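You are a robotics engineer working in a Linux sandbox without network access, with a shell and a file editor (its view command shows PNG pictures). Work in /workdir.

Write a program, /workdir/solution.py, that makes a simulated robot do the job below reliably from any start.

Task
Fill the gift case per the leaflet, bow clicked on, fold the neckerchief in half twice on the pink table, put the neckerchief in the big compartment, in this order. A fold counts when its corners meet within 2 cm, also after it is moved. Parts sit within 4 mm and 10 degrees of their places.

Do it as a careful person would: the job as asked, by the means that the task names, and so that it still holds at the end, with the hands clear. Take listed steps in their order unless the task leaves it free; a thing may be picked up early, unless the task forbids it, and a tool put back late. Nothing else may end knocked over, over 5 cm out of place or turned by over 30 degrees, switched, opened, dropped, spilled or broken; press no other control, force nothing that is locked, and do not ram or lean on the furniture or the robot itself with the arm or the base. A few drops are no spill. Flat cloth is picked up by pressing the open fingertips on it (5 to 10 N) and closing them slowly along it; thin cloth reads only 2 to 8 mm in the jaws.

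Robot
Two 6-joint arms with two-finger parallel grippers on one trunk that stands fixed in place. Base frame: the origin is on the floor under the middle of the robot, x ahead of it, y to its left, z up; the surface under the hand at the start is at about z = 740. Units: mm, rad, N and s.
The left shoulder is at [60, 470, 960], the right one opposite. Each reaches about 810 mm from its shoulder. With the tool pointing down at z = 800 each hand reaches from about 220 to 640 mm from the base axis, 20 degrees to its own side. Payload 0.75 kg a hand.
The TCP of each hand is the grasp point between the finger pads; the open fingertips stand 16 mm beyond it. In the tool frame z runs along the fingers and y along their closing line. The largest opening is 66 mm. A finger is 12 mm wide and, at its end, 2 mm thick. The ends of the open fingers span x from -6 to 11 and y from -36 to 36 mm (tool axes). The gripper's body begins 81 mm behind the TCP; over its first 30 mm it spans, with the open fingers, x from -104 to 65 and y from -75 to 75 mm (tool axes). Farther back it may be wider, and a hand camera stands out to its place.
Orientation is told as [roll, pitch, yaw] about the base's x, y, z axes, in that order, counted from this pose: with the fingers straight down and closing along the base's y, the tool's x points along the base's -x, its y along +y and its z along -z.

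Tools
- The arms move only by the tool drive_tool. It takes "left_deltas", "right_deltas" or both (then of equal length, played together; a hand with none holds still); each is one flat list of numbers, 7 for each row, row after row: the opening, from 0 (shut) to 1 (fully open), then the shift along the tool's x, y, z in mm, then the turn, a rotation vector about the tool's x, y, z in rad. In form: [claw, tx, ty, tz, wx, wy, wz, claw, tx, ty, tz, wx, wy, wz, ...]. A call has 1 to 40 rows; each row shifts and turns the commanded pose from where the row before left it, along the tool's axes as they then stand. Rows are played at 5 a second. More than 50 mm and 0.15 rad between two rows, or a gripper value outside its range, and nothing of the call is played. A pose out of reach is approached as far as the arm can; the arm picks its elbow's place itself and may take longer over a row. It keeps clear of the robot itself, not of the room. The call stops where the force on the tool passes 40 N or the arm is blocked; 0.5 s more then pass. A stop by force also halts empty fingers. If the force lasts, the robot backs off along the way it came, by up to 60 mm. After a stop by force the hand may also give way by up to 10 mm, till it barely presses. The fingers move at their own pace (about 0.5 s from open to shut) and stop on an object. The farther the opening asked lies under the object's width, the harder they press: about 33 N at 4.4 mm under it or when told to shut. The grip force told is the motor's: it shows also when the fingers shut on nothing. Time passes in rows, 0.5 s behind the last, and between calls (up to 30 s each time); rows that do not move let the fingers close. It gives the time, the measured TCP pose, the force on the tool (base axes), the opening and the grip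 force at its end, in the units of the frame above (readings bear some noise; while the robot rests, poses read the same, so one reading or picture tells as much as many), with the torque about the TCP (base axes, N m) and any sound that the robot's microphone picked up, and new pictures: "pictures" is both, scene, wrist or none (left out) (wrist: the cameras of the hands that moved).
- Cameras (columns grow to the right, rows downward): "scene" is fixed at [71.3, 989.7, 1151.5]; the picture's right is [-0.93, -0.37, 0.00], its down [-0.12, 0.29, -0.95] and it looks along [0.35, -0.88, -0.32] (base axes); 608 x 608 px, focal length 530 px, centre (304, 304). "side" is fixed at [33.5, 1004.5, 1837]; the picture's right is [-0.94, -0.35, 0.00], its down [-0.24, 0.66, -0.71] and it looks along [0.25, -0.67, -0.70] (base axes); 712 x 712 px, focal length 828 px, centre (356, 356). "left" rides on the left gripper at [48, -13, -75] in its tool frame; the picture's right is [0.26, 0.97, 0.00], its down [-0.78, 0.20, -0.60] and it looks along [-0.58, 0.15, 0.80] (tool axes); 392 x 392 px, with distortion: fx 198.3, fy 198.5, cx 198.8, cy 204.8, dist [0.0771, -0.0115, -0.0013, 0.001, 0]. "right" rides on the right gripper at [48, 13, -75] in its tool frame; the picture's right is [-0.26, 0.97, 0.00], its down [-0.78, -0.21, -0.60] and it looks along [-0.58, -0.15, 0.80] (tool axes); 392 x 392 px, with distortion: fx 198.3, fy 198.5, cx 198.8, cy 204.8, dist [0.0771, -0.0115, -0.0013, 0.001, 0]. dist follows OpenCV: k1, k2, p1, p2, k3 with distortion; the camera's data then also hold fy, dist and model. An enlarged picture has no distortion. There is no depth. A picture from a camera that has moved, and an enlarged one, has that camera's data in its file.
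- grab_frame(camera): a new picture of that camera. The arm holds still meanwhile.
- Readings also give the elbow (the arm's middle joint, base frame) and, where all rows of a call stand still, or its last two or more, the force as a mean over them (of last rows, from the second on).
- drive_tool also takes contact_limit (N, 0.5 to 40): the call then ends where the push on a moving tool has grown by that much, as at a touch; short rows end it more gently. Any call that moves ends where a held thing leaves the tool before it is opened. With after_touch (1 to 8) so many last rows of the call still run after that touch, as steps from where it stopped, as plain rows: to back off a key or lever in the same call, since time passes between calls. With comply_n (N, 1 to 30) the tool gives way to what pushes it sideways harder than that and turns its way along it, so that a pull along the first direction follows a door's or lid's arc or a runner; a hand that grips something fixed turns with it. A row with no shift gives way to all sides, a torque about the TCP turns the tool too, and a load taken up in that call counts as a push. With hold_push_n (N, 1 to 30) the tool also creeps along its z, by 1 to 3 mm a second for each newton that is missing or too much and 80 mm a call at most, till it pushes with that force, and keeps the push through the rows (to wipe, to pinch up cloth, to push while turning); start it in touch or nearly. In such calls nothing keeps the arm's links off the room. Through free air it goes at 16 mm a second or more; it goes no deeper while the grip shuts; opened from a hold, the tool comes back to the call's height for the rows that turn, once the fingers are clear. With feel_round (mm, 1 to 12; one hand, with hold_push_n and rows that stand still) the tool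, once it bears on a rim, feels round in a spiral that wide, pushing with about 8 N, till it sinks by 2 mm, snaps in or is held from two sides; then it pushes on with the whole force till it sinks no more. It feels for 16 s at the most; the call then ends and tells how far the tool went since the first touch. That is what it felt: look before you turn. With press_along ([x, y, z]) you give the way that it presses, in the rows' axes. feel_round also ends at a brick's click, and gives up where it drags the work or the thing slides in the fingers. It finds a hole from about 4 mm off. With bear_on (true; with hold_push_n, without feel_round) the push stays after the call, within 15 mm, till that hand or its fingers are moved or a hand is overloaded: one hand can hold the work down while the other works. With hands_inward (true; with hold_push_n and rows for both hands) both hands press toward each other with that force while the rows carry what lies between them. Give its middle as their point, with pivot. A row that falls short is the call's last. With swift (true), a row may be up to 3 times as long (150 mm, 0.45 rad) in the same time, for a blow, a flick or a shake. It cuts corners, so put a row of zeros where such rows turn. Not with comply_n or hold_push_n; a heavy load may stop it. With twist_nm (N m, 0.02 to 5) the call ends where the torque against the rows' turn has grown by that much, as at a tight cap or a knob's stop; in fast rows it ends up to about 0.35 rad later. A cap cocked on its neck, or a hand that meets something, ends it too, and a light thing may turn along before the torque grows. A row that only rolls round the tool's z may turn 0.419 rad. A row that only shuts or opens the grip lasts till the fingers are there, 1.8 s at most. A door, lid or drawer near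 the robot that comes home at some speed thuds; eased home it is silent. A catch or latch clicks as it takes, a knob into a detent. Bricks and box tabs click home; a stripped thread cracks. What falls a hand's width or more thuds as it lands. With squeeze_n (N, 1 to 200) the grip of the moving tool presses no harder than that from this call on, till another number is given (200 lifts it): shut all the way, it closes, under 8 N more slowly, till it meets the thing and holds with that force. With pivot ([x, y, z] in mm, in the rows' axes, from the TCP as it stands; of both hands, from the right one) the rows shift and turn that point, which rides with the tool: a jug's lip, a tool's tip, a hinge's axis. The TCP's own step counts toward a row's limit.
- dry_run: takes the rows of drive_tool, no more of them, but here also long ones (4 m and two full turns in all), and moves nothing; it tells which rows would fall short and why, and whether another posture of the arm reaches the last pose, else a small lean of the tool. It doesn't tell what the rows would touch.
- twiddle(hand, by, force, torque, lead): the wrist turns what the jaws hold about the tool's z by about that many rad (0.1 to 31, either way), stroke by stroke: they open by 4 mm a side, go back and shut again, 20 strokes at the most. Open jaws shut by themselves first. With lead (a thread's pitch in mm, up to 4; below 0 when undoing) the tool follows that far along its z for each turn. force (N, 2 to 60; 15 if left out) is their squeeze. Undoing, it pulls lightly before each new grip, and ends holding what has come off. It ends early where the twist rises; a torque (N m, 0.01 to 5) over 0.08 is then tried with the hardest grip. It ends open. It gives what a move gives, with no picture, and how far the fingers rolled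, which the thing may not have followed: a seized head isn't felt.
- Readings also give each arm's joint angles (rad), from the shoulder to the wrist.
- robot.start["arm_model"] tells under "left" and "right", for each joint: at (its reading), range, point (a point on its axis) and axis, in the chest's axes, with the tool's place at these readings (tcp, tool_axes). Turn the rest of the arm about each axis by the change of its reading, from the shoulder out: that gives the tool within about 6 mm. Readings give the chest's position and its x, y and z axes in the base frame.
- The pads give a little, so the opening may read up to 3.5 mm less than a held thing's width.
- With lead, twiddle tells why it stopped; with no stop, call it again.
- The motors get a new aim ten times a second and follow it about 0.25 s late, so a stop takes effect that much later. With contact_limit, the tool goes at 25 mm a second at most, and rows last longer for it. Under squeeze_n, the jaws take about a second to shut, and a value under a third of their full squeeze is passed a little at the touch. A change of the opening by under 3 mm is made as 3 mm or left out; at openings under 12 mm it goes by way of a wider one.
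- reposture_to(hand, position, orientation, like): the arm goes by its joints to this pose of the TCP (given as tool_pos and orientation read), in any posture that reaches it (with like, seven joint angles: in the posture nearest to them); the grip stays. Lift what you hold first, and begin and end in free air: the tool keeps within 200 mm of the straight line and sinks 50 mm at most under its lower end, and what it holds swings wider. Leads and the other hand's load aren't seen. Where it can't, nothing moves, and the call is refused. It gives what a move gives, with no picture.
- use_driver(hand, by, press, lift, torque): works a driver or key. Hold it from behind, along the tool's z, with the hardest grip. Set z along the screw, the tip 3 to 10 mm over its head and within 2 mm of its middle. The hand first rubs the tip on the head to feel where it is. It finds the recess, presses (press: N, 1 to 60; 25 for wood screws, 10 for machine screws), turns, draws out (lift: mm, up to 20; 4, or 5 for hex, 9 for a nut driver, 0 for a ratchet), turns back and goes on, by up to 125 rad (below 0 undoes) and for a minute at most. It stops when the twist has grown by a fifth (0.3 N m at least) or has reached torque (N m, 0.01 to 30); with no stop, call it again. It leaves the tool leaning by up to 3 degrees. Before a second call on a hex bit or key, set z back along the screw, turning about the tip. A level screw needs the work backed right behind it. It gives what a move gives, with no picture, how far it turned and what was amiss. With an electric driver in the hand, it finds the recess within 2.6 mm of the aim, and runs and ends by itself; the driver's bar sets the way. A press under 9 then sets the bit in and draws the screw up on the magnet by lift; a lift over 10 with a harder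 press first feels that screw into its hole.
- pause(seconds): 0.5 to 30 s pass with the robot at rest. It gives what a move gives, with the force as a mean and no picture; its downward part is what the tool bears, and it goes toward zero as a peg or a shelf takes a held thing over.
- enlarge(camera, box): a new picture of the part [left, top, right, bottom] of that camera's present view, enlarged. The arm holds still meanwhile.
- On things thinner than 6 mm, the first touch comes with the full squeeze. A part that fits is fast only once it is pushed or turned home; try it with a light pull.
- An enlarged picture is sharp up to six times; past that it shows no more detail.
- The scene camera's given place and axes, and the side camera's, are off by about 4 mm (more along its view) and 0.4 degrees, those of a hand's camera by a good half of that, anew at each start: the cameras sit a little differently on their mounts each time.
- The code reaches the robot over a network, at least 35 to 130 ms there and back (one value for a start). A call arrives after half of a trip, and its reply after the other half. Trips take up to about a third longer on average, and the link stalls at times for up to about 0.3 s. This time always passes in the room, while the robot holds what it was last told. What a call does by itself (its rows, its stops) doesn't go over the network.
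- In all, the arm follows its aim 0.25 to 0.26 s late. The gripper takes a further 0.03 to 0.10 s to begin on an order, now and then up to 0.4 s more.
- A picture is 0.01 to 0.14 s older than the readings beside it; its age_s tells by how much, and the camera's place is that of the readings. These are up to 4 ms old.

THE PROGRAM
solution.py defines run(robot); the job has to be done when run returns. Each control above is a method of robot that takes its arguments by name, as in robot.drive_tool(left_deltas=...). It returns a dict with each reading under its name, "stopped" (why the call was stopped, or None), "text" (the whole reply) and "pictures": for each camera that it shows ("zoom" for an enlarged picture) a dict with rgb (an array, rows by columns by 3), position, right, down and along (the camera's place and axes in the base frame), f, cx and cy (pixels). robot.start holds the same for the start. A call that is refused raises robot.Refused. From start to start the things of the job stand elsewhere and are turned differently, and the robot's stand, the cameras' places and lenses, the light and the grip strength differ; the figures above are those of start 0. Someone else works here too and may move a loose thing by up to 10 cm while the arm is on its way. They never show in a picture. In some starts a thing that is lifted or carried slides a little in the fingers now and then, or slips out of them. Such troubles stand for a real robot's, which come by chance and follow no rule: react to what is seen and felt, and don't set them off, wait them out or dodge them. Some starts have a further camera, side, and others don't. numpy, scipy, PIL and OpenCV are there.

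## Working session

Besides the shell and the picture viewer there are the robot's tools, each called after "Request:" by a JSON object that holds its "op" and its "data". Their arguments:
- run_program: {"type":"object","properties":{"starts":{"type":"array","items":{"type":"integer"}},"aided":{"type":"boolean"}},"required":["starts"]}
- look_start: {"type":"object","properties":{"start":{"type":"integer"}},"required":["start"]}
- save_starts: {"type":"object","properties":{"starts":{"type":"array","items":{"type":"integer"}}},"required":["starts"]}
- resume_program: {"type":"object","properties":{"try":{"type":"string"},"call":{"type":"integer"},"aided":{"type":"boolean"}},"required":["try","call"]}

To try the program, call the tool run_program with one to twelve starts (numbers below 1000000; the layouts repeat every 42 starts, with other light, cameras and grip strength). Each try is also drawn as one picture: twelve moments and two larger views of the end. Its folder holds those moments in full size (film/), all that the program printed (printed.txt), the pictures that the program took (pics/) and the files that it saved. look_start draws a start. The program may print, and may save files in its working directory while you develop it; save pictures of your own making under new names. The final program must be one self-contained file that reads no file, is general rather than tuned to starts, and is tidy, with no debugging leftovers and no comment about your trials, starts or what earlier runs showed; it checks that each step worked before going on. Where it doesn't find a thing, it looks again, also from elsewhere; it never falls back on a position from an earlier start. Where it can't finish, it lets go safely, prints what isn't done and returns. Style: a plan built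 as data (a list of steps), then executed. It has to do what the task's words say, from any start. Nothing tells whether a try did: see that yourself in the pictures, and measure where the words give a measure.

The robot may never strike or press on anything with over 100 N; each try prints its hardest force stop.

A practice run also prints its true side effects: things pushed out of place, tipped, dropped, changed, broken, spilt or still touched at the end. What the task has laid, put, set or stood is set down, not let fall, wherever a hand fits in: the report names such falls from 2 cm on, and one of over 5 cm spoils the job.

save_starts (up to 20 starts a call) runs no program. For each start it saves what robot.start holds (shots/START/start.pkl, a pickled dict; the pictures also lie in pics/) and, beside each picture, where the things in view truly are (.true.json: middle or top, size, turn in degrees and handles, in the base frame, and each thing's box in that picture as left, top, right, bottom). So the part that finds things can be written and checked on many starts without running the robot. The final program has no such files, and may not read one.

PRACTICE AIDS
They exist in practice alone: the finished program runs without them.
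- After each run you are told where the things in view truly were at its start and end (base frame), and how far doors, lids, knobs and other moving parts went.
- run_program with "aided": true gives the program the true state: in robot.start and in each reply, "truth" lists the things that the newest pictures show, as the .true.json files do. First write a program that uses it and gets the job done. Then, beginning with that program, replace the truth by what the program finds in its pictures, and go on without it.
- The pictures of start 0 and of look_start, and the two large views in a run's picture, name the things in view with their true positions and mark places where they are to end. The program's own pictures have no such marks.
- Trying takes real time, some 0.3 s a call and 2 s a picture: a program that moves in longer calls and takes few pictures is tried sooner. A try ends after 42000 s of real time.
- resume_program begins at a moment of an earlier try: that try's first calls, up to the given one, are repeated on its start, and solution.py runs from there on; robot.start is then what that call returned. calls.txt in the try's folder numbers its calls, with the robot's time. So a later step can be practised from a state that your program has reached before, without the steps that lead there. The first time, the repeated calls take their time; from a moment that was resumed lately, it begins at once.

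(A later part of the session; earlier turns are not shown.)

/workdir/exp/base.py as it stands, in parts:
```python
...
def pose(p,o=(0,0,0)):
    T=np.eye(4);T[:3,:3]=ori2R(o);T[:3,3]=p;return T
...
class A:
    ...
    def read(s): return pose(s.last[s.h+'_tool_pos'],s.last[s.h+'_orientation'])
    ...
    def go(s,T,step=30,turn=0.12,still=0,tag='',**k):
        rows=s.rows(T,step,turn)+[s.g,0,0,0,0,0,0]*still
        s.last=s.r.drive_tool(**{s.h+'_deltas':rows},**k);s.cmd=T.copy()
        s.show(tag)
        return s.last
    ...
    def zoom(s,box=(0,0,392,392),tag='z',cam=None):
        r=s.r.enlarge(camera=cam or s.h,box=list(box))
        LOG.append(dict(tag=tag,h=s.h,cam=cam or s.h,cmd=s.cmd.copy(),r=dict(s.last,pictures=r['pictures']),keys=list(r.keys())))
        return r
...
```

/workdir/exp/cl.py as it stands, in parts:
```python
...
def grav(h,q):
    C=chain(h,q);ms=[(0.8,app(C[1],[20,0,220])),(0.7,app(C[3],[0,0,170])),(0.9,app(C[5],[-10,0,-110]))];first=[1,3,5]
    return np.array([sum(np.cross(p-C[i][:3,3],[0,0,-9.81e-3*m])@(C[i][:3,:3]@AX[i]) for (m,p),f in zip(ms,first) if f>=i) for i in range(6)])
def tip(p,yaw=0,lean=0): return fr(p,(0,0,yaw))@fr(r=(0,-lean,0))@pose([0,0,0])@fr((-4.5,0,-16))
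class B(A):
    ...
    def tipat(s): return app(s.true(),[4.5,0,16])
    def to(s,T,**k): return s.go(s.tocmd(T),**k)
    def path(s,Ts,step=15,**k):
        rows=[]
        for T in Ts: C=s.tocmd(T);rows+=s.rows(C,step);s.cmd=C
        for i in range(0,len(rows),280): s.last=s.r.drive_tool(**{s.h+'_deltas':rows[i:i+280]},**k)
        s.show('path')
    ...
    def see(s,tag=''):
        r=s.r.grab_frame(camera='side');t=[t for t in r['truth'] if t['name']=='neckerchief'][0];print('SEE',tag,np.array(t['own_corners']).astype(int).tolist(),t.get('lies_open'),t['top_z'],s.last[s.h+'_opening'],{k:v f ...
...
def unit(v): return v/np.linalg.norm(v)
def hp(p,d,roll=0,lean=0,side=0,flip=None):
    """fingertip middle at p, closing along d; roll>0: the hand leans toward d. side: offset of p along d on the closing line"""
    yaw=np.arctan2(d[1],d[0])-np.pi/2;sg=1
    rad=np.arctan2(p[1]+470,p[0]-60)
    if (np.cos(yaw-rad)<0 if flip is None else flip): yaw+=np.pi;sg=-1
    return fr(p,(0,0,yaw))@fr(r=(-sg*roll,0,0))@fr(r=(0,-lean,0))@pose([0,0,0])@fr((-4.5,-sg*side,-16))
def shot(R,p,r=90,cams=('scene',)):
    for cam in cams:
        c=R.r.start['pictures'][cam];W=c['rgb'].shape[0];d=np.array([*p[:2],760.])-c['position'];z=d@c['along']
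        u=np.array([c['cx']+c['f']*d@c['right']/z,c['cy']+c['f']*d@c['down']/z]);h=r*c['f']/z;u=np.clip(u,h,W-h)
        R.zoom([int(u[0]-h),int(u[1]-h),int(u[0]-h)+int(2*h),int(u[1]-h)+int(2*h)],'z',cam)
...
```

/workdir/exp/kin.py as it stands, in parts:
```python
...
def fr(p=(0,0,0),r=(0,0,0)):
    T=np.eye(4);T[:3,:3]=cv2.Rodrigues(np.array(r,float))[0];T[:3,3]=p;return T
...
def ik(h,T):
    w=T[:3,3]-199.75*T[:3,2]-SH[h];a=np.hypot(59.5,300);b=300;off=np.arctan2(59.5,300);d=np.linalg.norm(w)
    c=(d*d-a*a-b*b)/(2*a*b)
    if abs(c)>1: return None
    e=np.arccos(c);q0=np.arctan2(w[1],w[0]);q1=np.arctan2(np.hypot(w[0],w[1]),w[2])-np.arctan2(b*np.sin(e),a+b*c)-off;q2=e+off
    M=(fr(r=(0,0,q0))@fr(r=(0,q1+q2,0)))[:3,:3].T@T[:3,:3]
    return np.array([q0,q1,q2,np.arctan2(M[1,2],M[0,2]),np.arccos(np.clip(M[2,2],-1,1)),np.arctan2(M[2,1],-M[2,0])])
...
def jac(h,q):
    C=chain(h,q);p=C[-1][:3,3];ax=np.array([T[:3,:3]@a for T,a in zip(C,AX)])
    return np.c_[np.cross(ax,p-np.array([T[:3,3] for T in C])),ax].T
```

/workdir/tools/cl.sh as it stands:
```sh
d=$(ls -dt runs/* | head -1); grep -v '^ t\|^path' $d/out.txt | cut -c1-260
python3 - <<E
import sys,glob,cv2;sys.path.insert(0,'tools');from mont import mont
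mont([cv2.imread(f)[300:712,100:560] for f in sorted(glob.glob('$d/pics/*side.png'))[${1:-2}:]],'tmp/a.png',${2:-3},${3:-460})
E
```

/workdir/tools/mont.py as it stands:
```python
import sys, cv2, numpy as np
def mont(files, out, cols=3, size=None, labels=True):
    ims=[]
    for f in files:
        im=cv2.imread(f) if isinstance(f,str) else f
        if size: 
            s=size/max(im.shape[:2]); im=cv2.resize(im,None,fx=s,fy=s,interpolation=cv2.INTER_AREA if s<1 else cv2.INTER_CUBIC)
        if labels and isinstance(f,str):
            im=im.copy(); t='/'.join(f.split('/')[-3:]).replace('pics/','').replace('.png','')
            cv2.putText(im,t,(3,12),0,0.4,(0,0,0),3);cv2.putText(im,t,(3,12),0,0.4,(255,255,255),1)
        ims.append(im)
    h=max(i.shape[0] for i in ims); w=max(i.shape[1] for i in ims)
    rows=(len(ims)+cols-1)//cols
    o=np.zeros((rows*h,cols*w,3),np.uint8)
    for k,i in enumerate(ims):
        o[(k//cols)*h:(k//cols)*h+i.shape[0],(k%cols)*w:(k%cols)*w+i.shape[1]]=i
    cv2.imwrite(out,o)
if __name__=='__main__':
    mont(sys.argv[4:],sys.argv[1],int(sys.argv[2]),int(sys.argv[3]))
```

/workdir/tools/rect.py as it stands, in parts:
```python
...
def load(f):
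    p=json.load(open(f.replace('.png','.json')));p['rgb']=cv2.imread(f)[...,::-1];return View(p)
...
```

View /workdir/tmp/a.png

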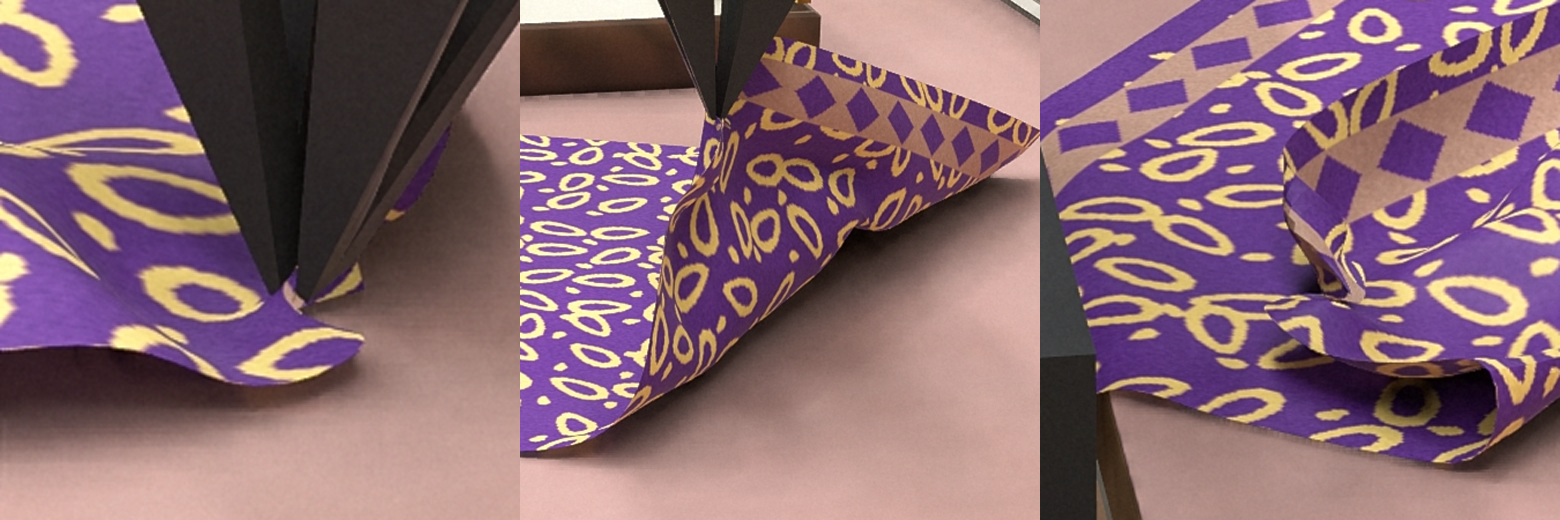

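```bash
cd /workdir && cat > tools/csim.py <<'E'
import numpy as np, mujoco, cv2, time
class Sim:
    def __init__(s,n=13,mu=0.4,mc=0.4,young=0,th=0.001,damp=0.0,mass=0.015,dt=0.002,sr=0.004,extra='',c=(0,0),yaw=0):
        s.n=n;sp=0.34/(n-1);s.dt=dt
        el=f'<elasticity young="{young}" poisson="0" thickness="{th}" elastic2d="bend" damping="{damp}"/>' if young else ''
        xml=f'''<mujoco><option timestep="{dt}" solver="CG" iterations="60" tolerance="1e-7" integrator="implicitfast" jacobian="sparse"/><size memory="100M"/>
<worldbody><geom type="plane" size="1 1 .1" friction="{mu}" priority="1" solref="0.004 1"/>{extra}
<flexcomp name="c" type="grid" dim="2" count="{n} {n} 1" spacing="{sp} {sp} {sp}" radius="0.001" mass="{mass}" pos="{c[0]/1e3} {c[1]/1e3} 0.001" euler="0 0 {yaw}">
<edge equality="true" solref="{sr} 1" solimp="0.95 0.99 0.001"/><contact selfcollide="auto" friction="{mc}" condim="3" solref="0.004 1" internal="false"/>{el}</flexcomp></worldbody>
<equality>'''+''.join(f'<connect body1="c_0" anchor="0 0 0" active="false" solref="0.004 1" solimp="0.99 0.999 0.001"/>' for i in range(24))+'</equality></mujoco>'
        s.m=mujoco.MjModel.from_xml_string(xml);s.m.dof_damping[:]=mass/n/n*8;s.d=mujoco.MjData(s.m);mujoco.mj_forward(s.m,s.d)
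        s.eq=list(np.where(s.m.eq_type==mujoco.mjtEq.mjEQ_CONNECT)[0]);s.held={};s.at={};s.ims=[]
    def X(s): return s.d.flexvert_xpos.reshape(s.n,s.n,3)*1e3
    def corners(s): X=s.X();return np.array([X[0,-1],X[0,0],X[-1,0],X[-1,-1]])
    def grab(s,h,nodes,gather=0):
        X=s.X();p=np.mean([X[i,j] for i,j in nodes],0);s.at[h]=p;s.held[h]=[]
        for i,j in nodes:
            e=s.eq.pop();s.m.eq_obj1id[e]=s.m.flex_vertbodyid[(i%s.n)*s.n+j%s.n];s.m.eq_data[e,:3]=0;s.m.eq_data[e,3:6]=X[i,j]/1e3;s.d.eq_active[e]=1;s.held[h].append([e,X[i,j]-p])
        if gather:
            for k in range(20):
                for a in s.held[h]: a[1]=a[1]*(1-gather)**0.05
                s.move({},0.03)
        return p
    def drop(s,h):
        for e,o in s.held.pop(h): s.d.eq_active[e]=0;s.eq.append(e)
        s.at.pop(h)
    def move(s,tg,T=None,v=200):
        p0=dict(s.at);T=T or max(np.linalg.norm(tg[h]-p0[h]) for h in tg)/v;N=max(1,int(T/s.dt))
        for k in range(N):
            for h in tg: s.at[h]=p0[h]+(np.array(tg[h])-p0[h])*(k+1)/N
            for h in s.held:
                for e,o in s.held[h]: s.m.eq_data[e,3:6]=(s.at[h]+o)/1e3
            mujoco.mj_step(s.m,s.d)
    def snap(s,tag='',W=300,ctr=(0,0),el=0.9,lines=()):
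        X=s.X();n=s.n;im=np.full((W,W,3),235,np.uint8);sc=W/560
        pr=lambda P:np.stack([W/2+(P[...,0]-ctr[0])*sc,W*0.58-((P[...,1]-ctr[1])*np.sin(el)+P[...,2]*np.cos(el))*sc],-1)
        for L in [[[-170,-170,0],[170,-170,0],[170,170,0],[-170,170,0]],*lines]: cv2.polylines(im,[pr(np.array(L)).astype(np.int32)],True,(170,170,170))
        P=X.reshape(-1,3)[s.m.flex_elem.reshape(-1,3)];N=np.cross(P[:,1]-P[:,0],P[:,2]-P[:,0]);N/=np.linalg.norm(N,axis=1)[:,None];v=np.array([0,-np.cos(el),np.sin(el)])
        zb=np.full((W,W),-1e9);yy,xx=np.mgrid[:W,:W]
        for p,nn in zip(P,N):
            u=pr(p);A=np.c_[u,np.ones(3)]
            if abs(np.linalg.det(A))<1e-2: continue
            x0,y0=np.clip(u.min(0).astype(int),0,W);x1,y1=np.clip(u.max(0).astype(int)+2,0,W);sl=np.s_[y0:y1,x0:x1]
            b=np.stack([xx[sl],yy[sl],np.ones_like(xx[sl])],-1)@np.linalg.inv(A);z=b@(p@v);m=(b>=0).all(-1)&(z>zb[sl]);zb[sl][m]=z[m]
            im[sl][m]=np.array((220,120,150) if nn@v>0 else (90,190,240))*(0.45+0.55*abs(nn@[0.4,-0.3,0.87]))*np.where(b.min(-1)<0.04,0.8,1)[m][:,None]
        for q in s.corners(): cv2.circle(im,tuple(pr(q).astype(int)),2,(0,0,255),-1)
        for q in s.at.values(): cv2.line(im,tuple(pr(q).astype(int)),tuple(pr(q+[0,0,80]).astype(int)),(0,0,0),2)
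        cv2.putText(im,tag,(3,12),0,0.4,(0,0,0),1);s.ims.append(im)
E
cat > tmp/c.py <<'E'
import sys;sys.path.insert(0,'tools')
from csim import *
from mont import mont
ims=[]
for n,mu,young,j in ((13,0.4,0,0),(13,0.4,0,-1),(13,0.4,1e5,0)):
    t=time.time();s=Sim(n,mu,young=young);sg=1 if j==0 else -1
    p0=s.grab('r',[(-1,j),(-2,j+sg)],0.9);p1=np.array([-145,-145*sg,0])
    for k in range(1,17):
        a=k/16*np.pi;s.move({'r':p0+(p1-p0)*(1-np.cos(a))/2+[0,0,10+100*np.sin(a)]})
        if k%4==0: s.snap(f'{n} {mu} {young}')
        if k%8==0: print(s.corners().round().astype(int).tolist())
    print(time.time()-t,s.d.time);ims+=s.ims
mont(ims,'tmp/a.png',4)
E
python3 tmp/c.py
```

```text
[[-120, 156, 1], [-205, -173, 1], [8, -152, 110], [205, 73, 19]]
[[-109, 155, 1], [-239, -159, 1], [-144, -146, 11], [14, 110, 3]]
1.344566822052002 2.619999999999933
[[-196, 174, 1], [-128, -159, 1], [172, -54, 7], [10, 154, 110]]
[[-262, 147, 1], [-118, -162, 1], [80, -10, 4], [-141, 149, 12]]
1.2760086059570312 2.619999999999933
[[-122, 157, 1], [-203, -174, 1], [8, -152, 110], [203, 77, 20]]
[[-105, 154, 1], [-250, -154, 1], [-143, -147, 12], [22, 118, 1]]
1.3509302139282227 2.619999999999933
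```

View /workdir/tmp/a.png

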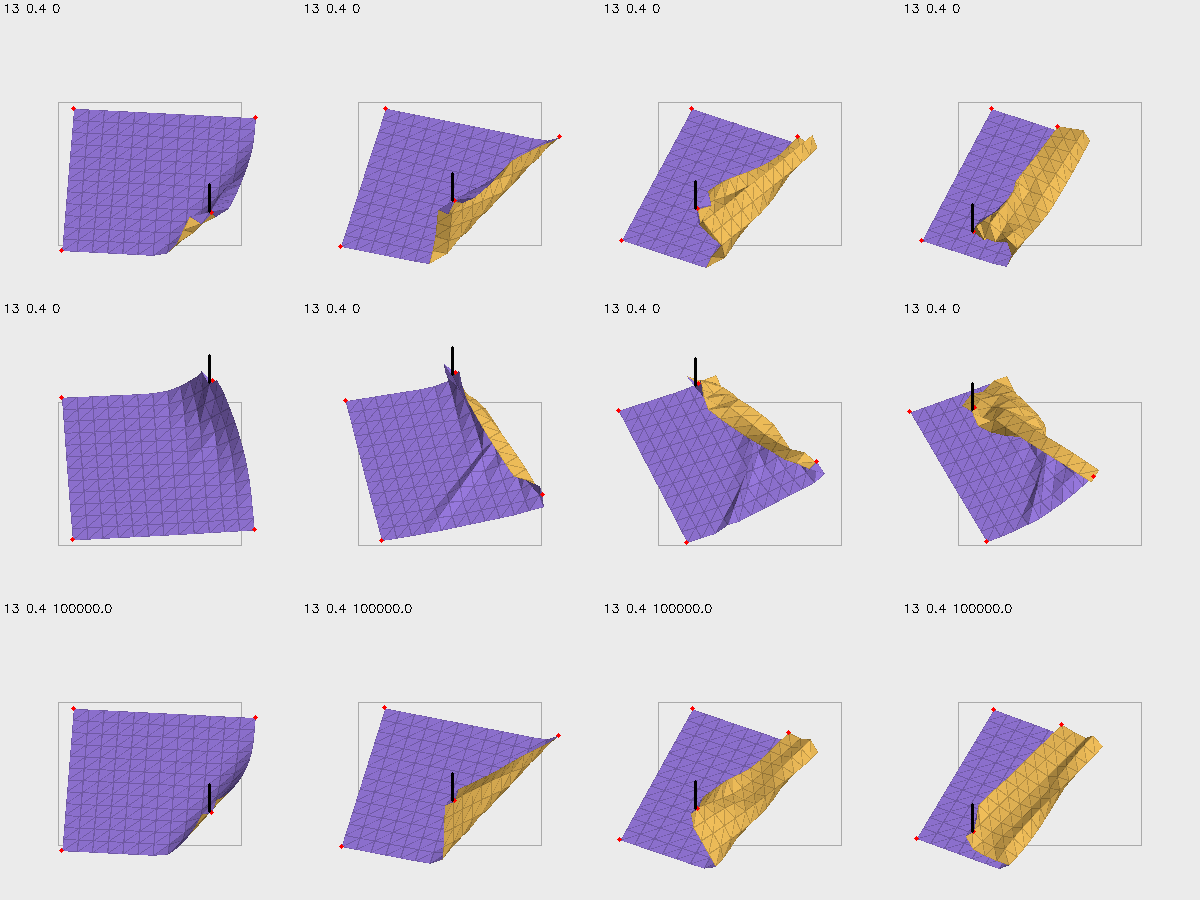

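```bash
cd /workdir && cat > tmp/c.py <<'E'
import sys;sys.path.insert(0,'tools')
from csim import *
from mont import mont
from multiprocessing import Pool
def job(a):
    n,young,i,H=a
    s=Sim(n,0.4,young=young);m=n//2
    p0=s.grab('r',[(i,m)]);p1=p0*[-1,1,1]
    for k in range(1,17):
        t=k/16*np.pi;s.move({'r':p0+(p1-p0)*(1-np.cos(t))/2+[0,0,5+H*np.sin(t)**0.6]},v=100)
        if k%8==0: s.snap(str(a),250)
    s.drop('r');s.move({},0.5)
    print(a,s.corners().round().astype(int).tolist());return s.ims
J=[(n,y,i,H) for n,y in((13,0),(11,0),(13,1e5)) for i,H in((-1,30),(-1,55),(-1,120),(-2,30),(-2,55),(-2,120))]
mont(sum(Pool(2).map(job,J),[])[1::2],'tmp/a.png',6)
E
python3 tmp/c.py | sort
```

```text
(11, 0, -1, 120) [[-159, 163, 1], [-156, -177, 1], [-143, -95, 3], [-159, 163, 3]]
(11, 0, -1, 30) [[-221, 161, 1], [-215, -179, 1], [-137, -136, 3], [-158, 170, 3]]
(11, 0, -1, 55) [[-205, 118, 1], [-246, -203, 1], [-110, -71, 80], [-75, 144, 1]]
(11, 0, -2, 120) [[-154, 163, 1], [-199, -174, 1], [-23, -48, 63], [-115, 163, 23]]
(11, 0, -2, 30) [[-481, 55, 1], [-364, -264, 1], [-45, -148, 1], [-161, 171, 1]]
(11, 0, -2, 55) [[-185, 165, 1], [-202, -175, 1], [-38, -90, 55], [-150, 172, 2]]
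(13, 0, -1, 120) [[-175, 144, 1], [-175, -188, 1], [-84, -91, 27], [-158, 167, 2]]
(13, 0, -1, 30) [[-223, 156, 1], [-236, -185, 1], [-127, -119, 3], [-152, 142, 3]]
(13, 0, -1, 55) [[-259, 107, 1], [-220, -220, 1], [-150, -69, 31], [-97, 52, 12]]
(13, 0, -2, 120) [[-124, 125, 1], [-156, -196, 1], [-125, -76, 4], [-77, 93, 11]]
(13, 0, -2, 30) [[-343, 15, 1], [-253, -285, 1], [-89, -99, 23], [-56, 119, 1]]
(13, 0, -2, 55) [[-351, 61, 1], [-247, -264, 1], [-116, -67, 23], [-134, 125, 7]]
(13, 100000.0, -1, 120) [[-164, 160, 1], [-165, -174, 1], [-99, -119, 3], [-157, 171, 3]]
(13, 100000.0, -1, 30) [[-201, 163, 1], [-204, -177, 1], [-90, -90, 5], [-157, 170, 3]]
(13, 100000.0, -1, 55) [[-206, 143, 1], [-204, -197, 1], [-137, -91, 3], [-162, 133, 3]]
(13, 100000.0, -2, 120) [[-309, 83, 3], [-295, -226, 1], [-117, -40, 47], [-24, 18, 11]]
(13, 100000.0, -2, 30) [[-243, 116, 1], [-254, -222, 1], [-47, -30, 1], [-17, 115, 11]]
(13, 100000.0, -2, 55) [[-319, 286, 1], [-461, -23, 1], [-152, -165, 1], [-11, 144, 1]]
```

View /workdir/tmp/a.png

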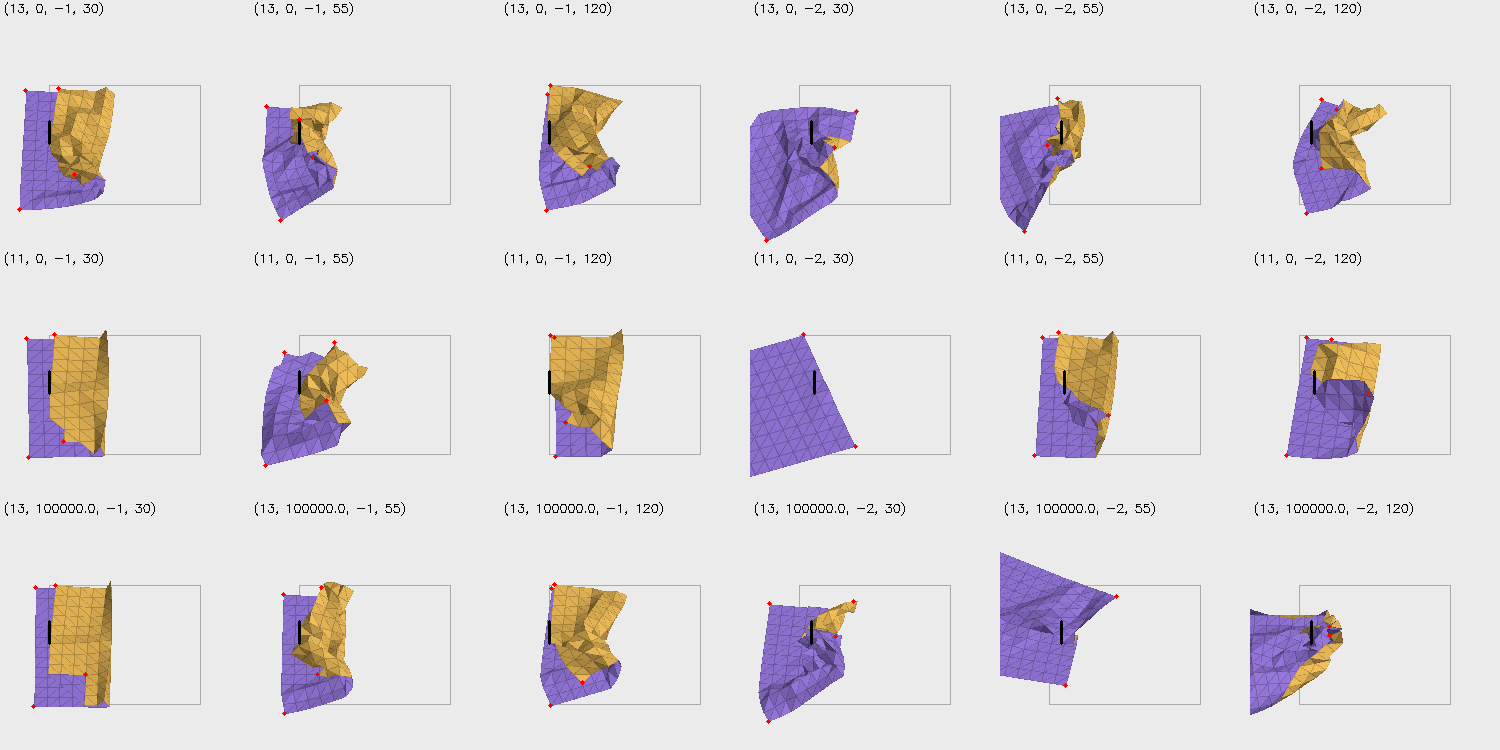

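```bash
cd /workdir && cat exp/base.py exp/kin.py exp/cl.py > solution.py; cat >> solution.py <<'E'
def txt(R): print([l for l in R.last['text'].split('\n') if not l.startswith(('left_','right_','chest','time'))])
def main(robot):
    L=B(robot,'left');R=B(robot,'right')
    c=R.see()[:,:2];m=c.mean(0)
    R.to(tip([400,-400,900]))
    d=unit(c[1]-c[2]);n=unit(c[3]-c[2]);op=60;p=c[2]+6*n+d*(4+op/2)
    R.g=op/66;R.to(hp([*p,800],d,flip=False));R.to(hp([*p,750],d,flip=False),step=10)
    e=np.r_[p-R.tipat()[:2],0];R.to(fr(e)@hp([*p,741],d,flip=False),step=5)
    def look(): shot(R,R.tipat(),55);R.zoom((90,110,310,330));print(R.tipat().round(1));R.see()
    for g0,g1 in ((60,60),(60,45),(45,28),(28,12),(12,0)):
        rows=[]
        for g in np.linspace(g0,g1,4): rows+=[float(g/66),0,0,0,0,0,0]
        R.last=robot.drive_tool(right_deltas=rows,hold_push_n=7,bear_on=True);txt(R);look()
    R.g=0;R.go(fr((0,0,25))@R.cmd,step=8);look()
    R.go(fr((0,0,25))@R.cmd,step=8);look()
    R.go(fr((0,0,-35))@R.cmd,step=8)
    R.g=0.3;R.go(R.cmd,still=3);look();R.go(fr((0,0,60))@R.cmd,step=10);look()
E
```

```text
(no output)
```

Request:
{"op": "run_program", "data": {"starts": [1], "aided": true}}

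```text
start 1: the program ran to its end; ended at 31 s after 42 calls; force stops 0; side effects: none; picture: runs/013_start1/film.png
truly, at the start (base frame, mm): long divider middle [415.0, 202.0, 765.0], turned 0.0 degrees; short divider middle [285.0, 333.0, 765.0], turned -90.0 degrees; short divider middle [285.0, 297.0, 765.0], turned -90.0 degrees; short divider middle [285.0, 261.0, 765.0], turned -90.0 degrees; greeting card middle [285.0, 369.0, 767.0], turned 0.0 degrees; soap box middle [642.0, 387.0, 779.0], turned -51.0 degrees; rose water bottle middle [327.0, 462.0, 785.0], turned -22.0 degrees; amber oil bottle middle [364.0, 338.0, 785.0], turned 147.0 degrees; incense box middle [543.0, 365.0, 779.0], turned -153.0 degrees; red bow middle [650.0, 154.0, 752.0], turned 178.0 degrees; neckerchief middle [415.0, -256.0, 740.0], its own corners [[257.0, -75.0, 740.0], [234.0, -414.0, 740.0], [573.0, -437.0, 740.0], [596.0, -98.0, 740.0]], 100% lying open; pink table top [580.0, -70.0, 740.0], turned -90.0 degrees; big compartment top [447.0, 45.0, 746.0], turned -90.0 degrees; gift case middle [415.0, 45.0, 765.0], turned -90.0 degrees
truly, at the end (base frame, mm): long divider middle [415.0, 202.0, 765.0], turned 0.0 degrees; short divider middle [285.0, 333.0, 765.0], turned -90.0 degrees; short divider middle [285.0, 297.0, 765.0], turned -90.0 degrees; short divider middle [285.0, 261.0, 765.0], turned -90.0 degrees; greeting card middle [285.0, 369.0, 767.0], turned 0.0 degrees; soap box middle [642.0, 387.0, 779.0], turned -51.0 degrees; rose water bottle middle [327.0, 462.0, 785.0], turned -22.0 degrees; amber oil bottle middle [364.0, 338.0, 785.0], turned 147.0 degrees; incense box middle [543.0, 365.0, 779.0], turned -153.0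 degrees; red bow middle [650.0, 154.0, 752.0], turned 178.0 degrees; neckerchief middle [430.0, -269.0, 740.0], its own corners [[258.0, -102.0, 740.0], [263.0, -442.0, 740.0], [595.0, -437.0, 740.0], [598.0, -97.0, 740.0]], 100% lying open; pink table top [580.0, -70.0, 740.0], turned -90.0 degrees; big compartment top [447.0, 45.0, 746.0], turned -90.0 degrees; gift case middle [415.0, 45.0, 765.0], turned -90.0 degrees
```

```bash
cd /workdir && sh tools/cl.sh 2 4 380; d=$(ls -dt runs/* | head -1); python3 tools/mont.py tmp/b.png 6 320 $d/pics/*zoom.png
```

```text
SEE  [[257, -75, 740], [234, -414, 740], [573, -437, 740], [596, -98, 740]] 1.0 740.0 66.0 {}
["right joints allow a turn about the tool's z of: [4.363, -1.571]"]
[ 540.8 -425.9  739.6]
SEE  [[257, -75, 740], [234, -415, 740], [574, -437, 740], [596, -98, 740]] 1.0 740.0 60.6 {}
["right joints allow a turn about the tool's z of: [4.363, -1.571]"]
[ 540.8 -425.9  739.5]
SEE  [[256, -81, 740], [242, -421, 740], [581, -436, 740], [596, -96, 740]] 1.0 740.0 45.5 {}
["right joints allow a turn about the tool's z of: [4.363, -1.571]"]
[ 540.7 -426.   739.5]
SEE  [[256, -88, 740], [250, -428, 740], [590, -435, 740], [596, -95, 740]] 1.0 740.0 28.6 {}
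["right joints allow a turn about the tool's z of: [4.363, -1.571]"]
[ 541.2 -426.1  739.4]
SEE  [[257, -97, 740], [260, -437, 740], [597, -435, 740], [597, -95, 740]] 1.0 740.0 11.7 {}
["right joints allow a turn about the tool's z of: [4.363, -1.571]"]
[ 541.3 -426.2  739.3]
SEE  [[257, -104, 740], [267, -444, 740], [597, -436, 740], [597, -96, 740]] 1.0 740.0 0.0 {}
[ 534.2 -426.5  747.7]
SEE  [[258, -102, 740], [263, -442, 740], [595, -437, 740], [598, -97, 740]] 1.0 740.0 0.0 {}
[ 530.9 -427.5  768.3]
SEE  [[258, -102, 740], [263, -442, 740], [595, -437, 740], [598, -97, 740]] 1.0 740.0 0.0 {}
[ 537.4 -427.3  749.6]
SEE  [[258, -102, 740], [263, -442, 740], [595, -437, 740], [598, -97, 740]] 1.0 740.0 20.0 {}
[ 531.5 -428.4  792.6]
SEE  [[258, -102, 740], [263, -442, 740], [595, -437, 740], [598, -97, 740]] 1.0 740.0 20.0 {}
```

View /workdir/tmp/b.png

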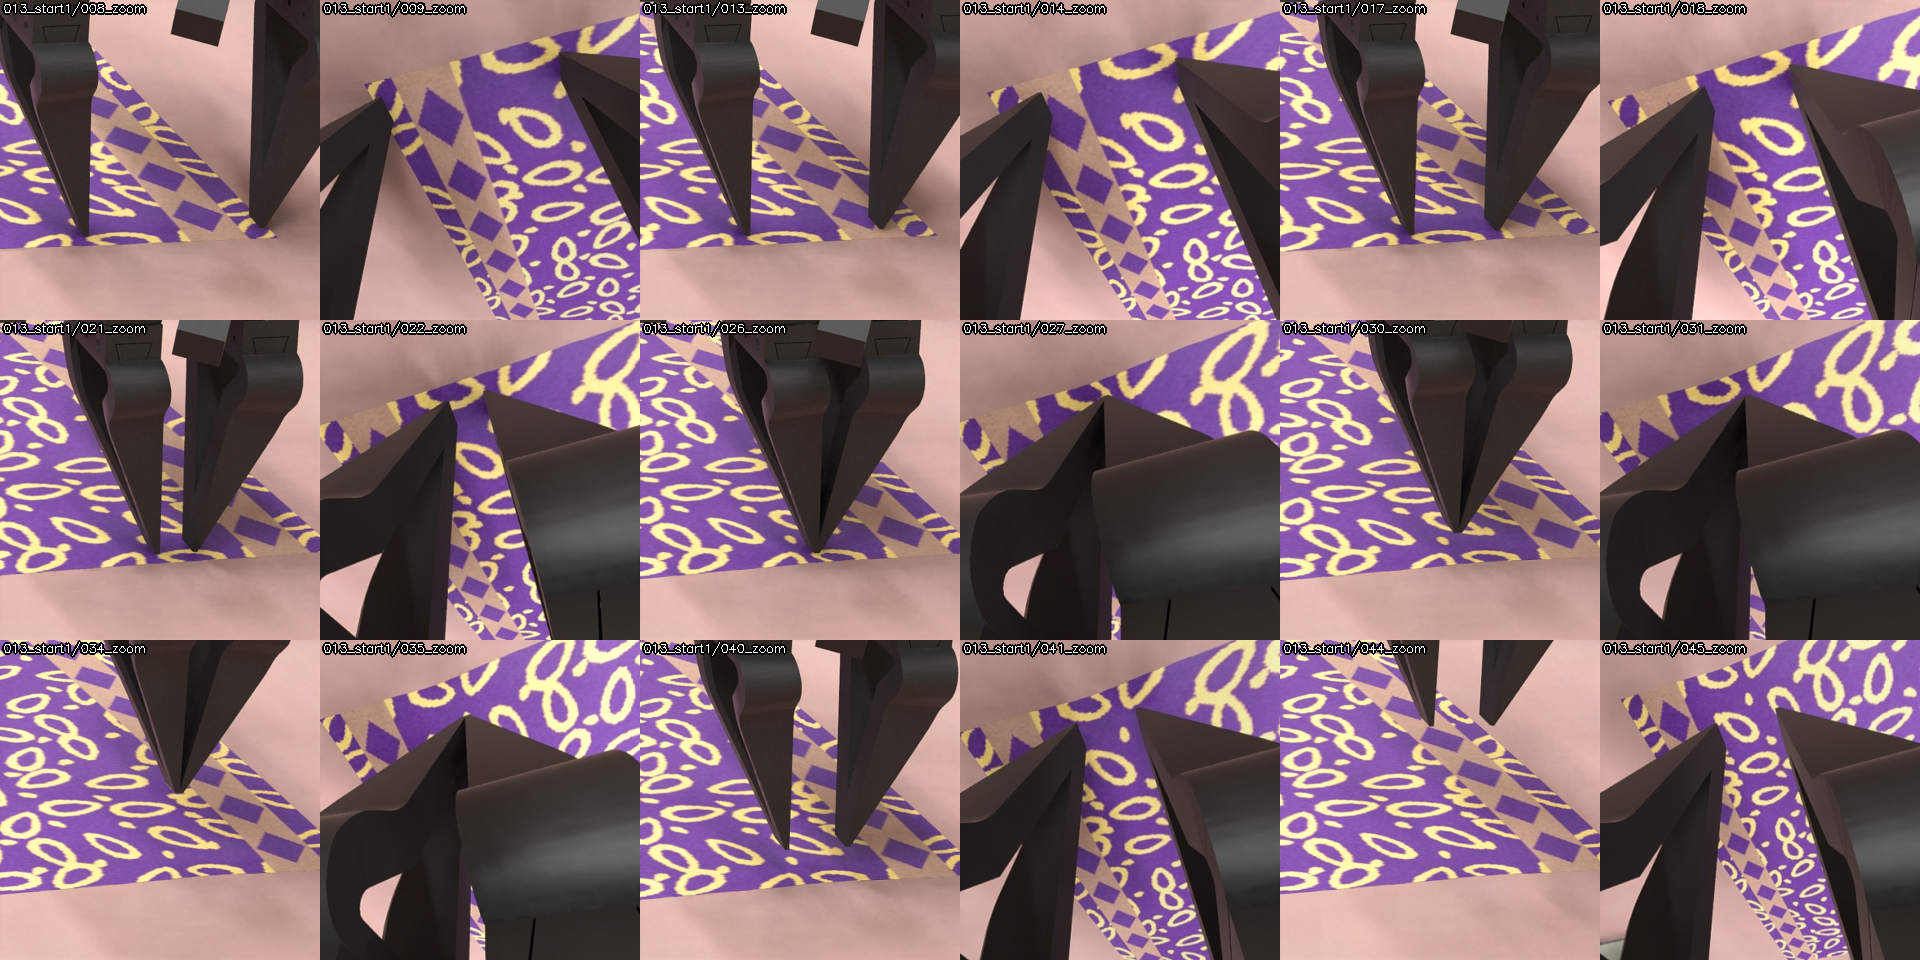

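```bash
cd /workdir && ls runs/010_start1/pics/*zoom.png | wc -l; python3 tools/mont.py tmp/b.png 4 400 runs/009_start1/pics/010_zoom.png $(ls runs/010_start1/pics/*zoom.png | head -7)
```

```text
15
```

View /workdir/tmp/b.png

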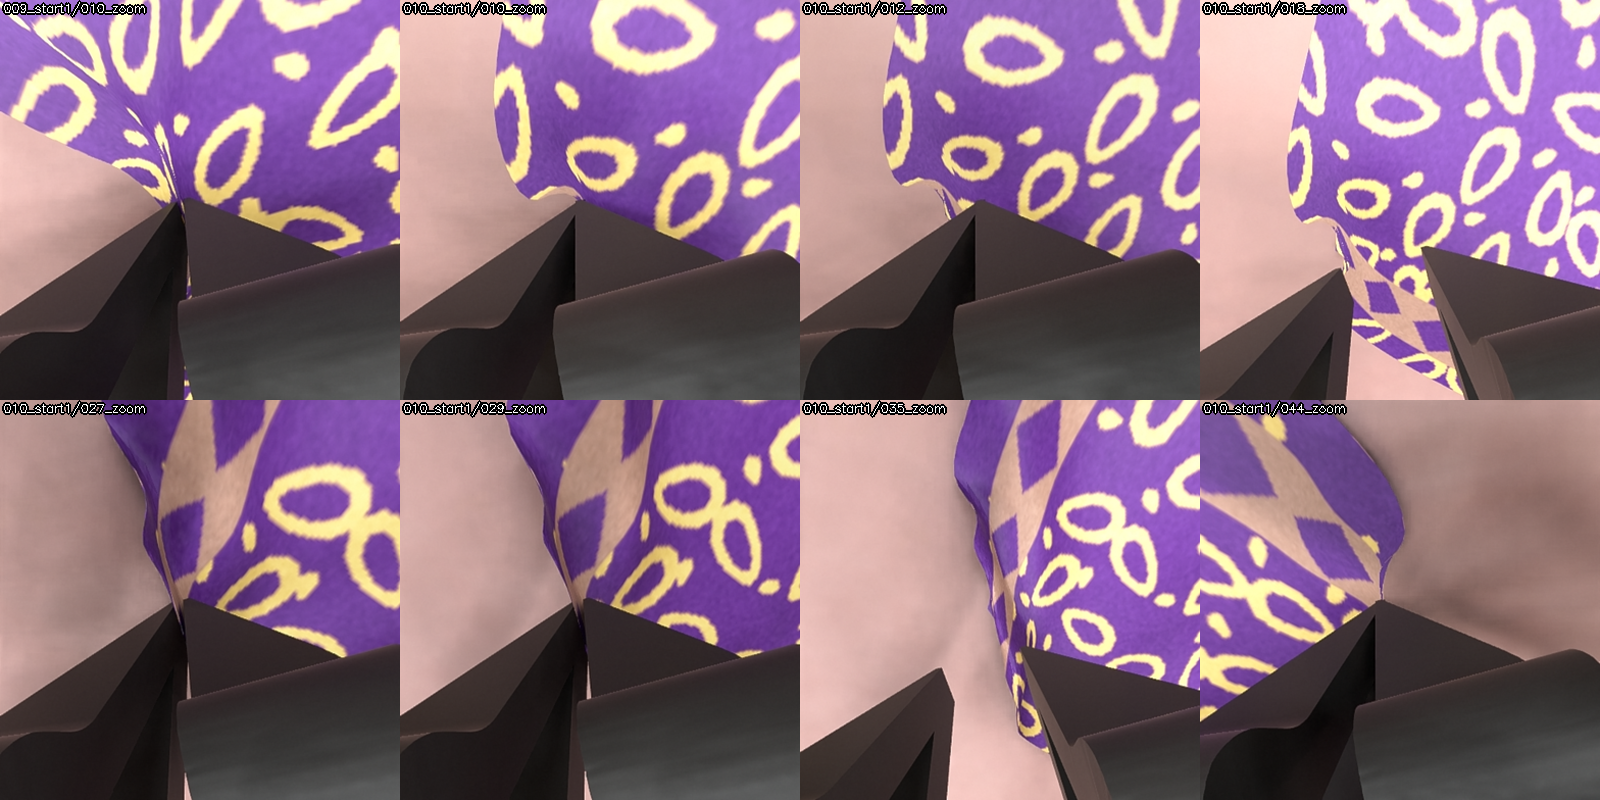

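```bash
cd /workdir && cat > tmp/f.py <<'E'
import sys;sys.path.insert(0,'exp')
exec(open('exp/base.py').read()+open('exp/kin.py').read()+open('exp/cl.py').read())
np.set_printoptions(precision=2,suppress=True,linewidth=170)
for f in('006_start1','006_start6','005_start1','005_start6','005_start8'):
  L=pickle.load(open(f'runs/{f}/log.pkl','rb'))
  for h in('left','right'):
    D=[]
    for e in L:
        if e['h']!=h or 'cam' in e: continue
        r=e['r'];q=ik(h,pose(r[h+'_tool_pos'],r[h+'_orientation']));c=ik(h,e['cmd'])
        if c is None or q is None or np.abs(c-q).max()>0.08: continue
        J=jac(h,q);tau=-J.T@np.r_[np.array(r[h+'_ft_force'])/1e3,r[h+'_torque']]
        D.append([q,c,tau,grav(h,q)])
    if len(D)<8: continue
    q,c,tau,g=np.array(D).transpose(1,0,2);print(f,h,len(D))
    dq=np.diff(q,axis=0,prepend=q[:1])
    for j in range(6):
        X=np.c_[c[:,j]-q[:,j],g[:,j]];k=np.linalg.solve(X.T@X+np.diag([0,1e-3]),X.T@tau[:,j]);m=np.abs(dq[:,j])>0.004;s=np.sign(dq[m,j])
        Y=np.c_[s,g[m,j],s*np.abs(g[m,j])];y=(c-q)[m,j]*1e3;b=np.linalg.solve(Y.T@Y+np.eye(3)*0.02,Y.T@y)
        print('  ',j,'kp,g',k,'res %.3f'%np.std(tau[:,j]-X@k),'| n',m.sum(),'f0,sag,fg',b,'res %.1f'%np.std(y-Y@b),'g',g[:,j].min().round(2),g[:,j].max().round(2))
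E
python3 tmp/f.py
```

```text
006_start1 left 204
   0 kp,g [5.41 0.  ] res 0.257 | n 58 f0,sag,fg [0.91 0.   0.  ] res 1.6 g 0.0 0.0
   1 kp,g [31.2   0.02] res 0.380 | n 39 f0,sag,fg [ 0.9  -1.43  1.56] res 4.6 g 3.72 9.94
   2 kp,g [13.56 -0.04] res 0.590 | n 60 f0,sag,fg [10.77  2.19 -2.7 ] res 6.0 g 3.12 4.28
   3 kp,g [3.62 0.19] res 0.081 | n 74 f0,sag,fg [ -1.51 -47.76  20.32] res 4.3 g -0.06 0.05
   4 kp,g [7.94 0.22] res 0.340 | n 81 f0,sag,fg [  2.96 -28.39  -2.44] res 4.8 g 0.01 0.6
   5 kp,g [1.31 0.34] res 0.025 | n 65 f0,sag,fg [-0.58 -0.02  0.49] res 4.3 g -0.01 0.0
006_start6 left 204
   0 kp,g [8.3 0. ] res 0.256 | n 60 f0,sag,fg [1.06 0.   0.  ] res 1.9 g 0.0 0.0
   1 kp,g [32.62  0.03] res 0.395 | n 29 f0,sag,fg [ 1.32 -1.39  1.68] res 3.4 g 3.72 9.94
   2 kp,g [17.65 -0.01] res 0.590 | n 61 f0,sag,fg [20.24  1.96 -4.9 ] res 5.9 g 3.11 4.27
   3 kp,g [3.74 0.29] res 0.085 | n 65 f0,sag,fg [ -2.26 -29.28  36.66] res 5.0 g -0.06 0.05
   4 kp,g [13.34  0.45] res 0.353 | n 71 f0,sag,fg [  1.21 -23.62  -0.08] res 5.4 g 0.01 0.61
   5 kp,g [1.01 0.57] res 0.028 | n 85 f0,sag,fg [-1.41  0.77 -2.41] res 4.6 g -0.01 0.01
005_start1 left 89
   0 kp,g [-5.19  0.  ] res 0.237 | n 63 f0,sag,fg [1.73 0.   0.  ] res 2.1 g 0.0 0.0
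   1 kp,g [-3.47 -0.04] res 0.431 | n 47 f0,sag,fg [ 4.43 -1.44  0.94] res 5.2 g 3.1 9.68
   2 kp,g [39.2  -0.05] res 0.974 | n 79 f0,sag,fg [-51.38   1.2   15.01] res 8.0 g 3.57 3.99
   3 kp,g [-0.76 -0.24] res 0.089 | n 34 f0,sag,fg [ 0.23 -7.88 19.38] res 3.2 g -0.14 0.27
   4 kp,g [-18.45   0.28] res 0.709 | n 64 f0,sag,fg [  3.85 -16.71  -0.85] res 6.0 g -0.11 0.36
   5 kp,g [-0.24  0.15] res 0.024 | n 68 f0,sag,fg [ 4.04 -0.94  0.37] res 3.7 g -0.0 0.0
005_start6 left 89
   0 kp,g [3.63 0.  ] res 0.280 | n 63 f0,sag,fg [0.88 0.   0.  ] res 3.2 g 0.0 0.0
   1 kp,g [-3.02 -0.04] res 0.460 | n 43 f0,sag,fg [ 8.18 -1.71  0.6 ] res 5.6 g 3.18 9.69
   2 kp,g [32.43 -0.07] res 1.017 | n 84 f0,sag,fg [-96.03   1.72  26.6 ] res 9.4 g 3.57 3.99
   3 kp,g [5.31 0.  ] res 0.109 | n 33 f0,sag,fg [ 0.22 10.49 26.98] res 3.4 g -0.14 0.27
   4 kp,g [-9.93  0.48] res 0.725 | n 67 f0,sag,fg [  1.2  -17.01   6.59] res 6.4 g -0.11 0.36
   5 kp,g [-1.1  -0.05] res 0.023 | n 71 f0,sag,fg [2.53 1.26 1.03] res 3.9 g -0.0 0.0
005_start8 left 89
   0 kp,g [6.24 0.  ] res 0.268 | n 63 f0,sag,fg [1.73 0.   0.  ] res 2.3 g 0.0 0.0
   1 kp,g [-2.63 -0.04] res 0.411 | n 42 f0,sag,fg [ 5.4  -1.3   1.01] res 4.5 g 3.12 9.72
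   2 kp,g [62.67 -0.04] res 0.938 | n 81 f0,sag,fg [-35.35   0.49  10.99] res 7.0 g 3.56 3.99
   3 kp,g [ 3.6  -0.12] res 0.092 | n 32 f0,sag,fg [ 0.95  2.61 17.8 ] res 3.4 g -0.14 0.27
   4 kp,g [-17.14   0.49] res 0.758 | n 71 f0,sag,fg [  0.81 -10.17  11.22] res 5.5 g -0.11 0.36
   5 kp,g [-0.33  0.32] res 0.022 | n 69 f0,sag,fg [ 2.87 -0.97  0.43] res 3.5 g -0.0 0.0
```

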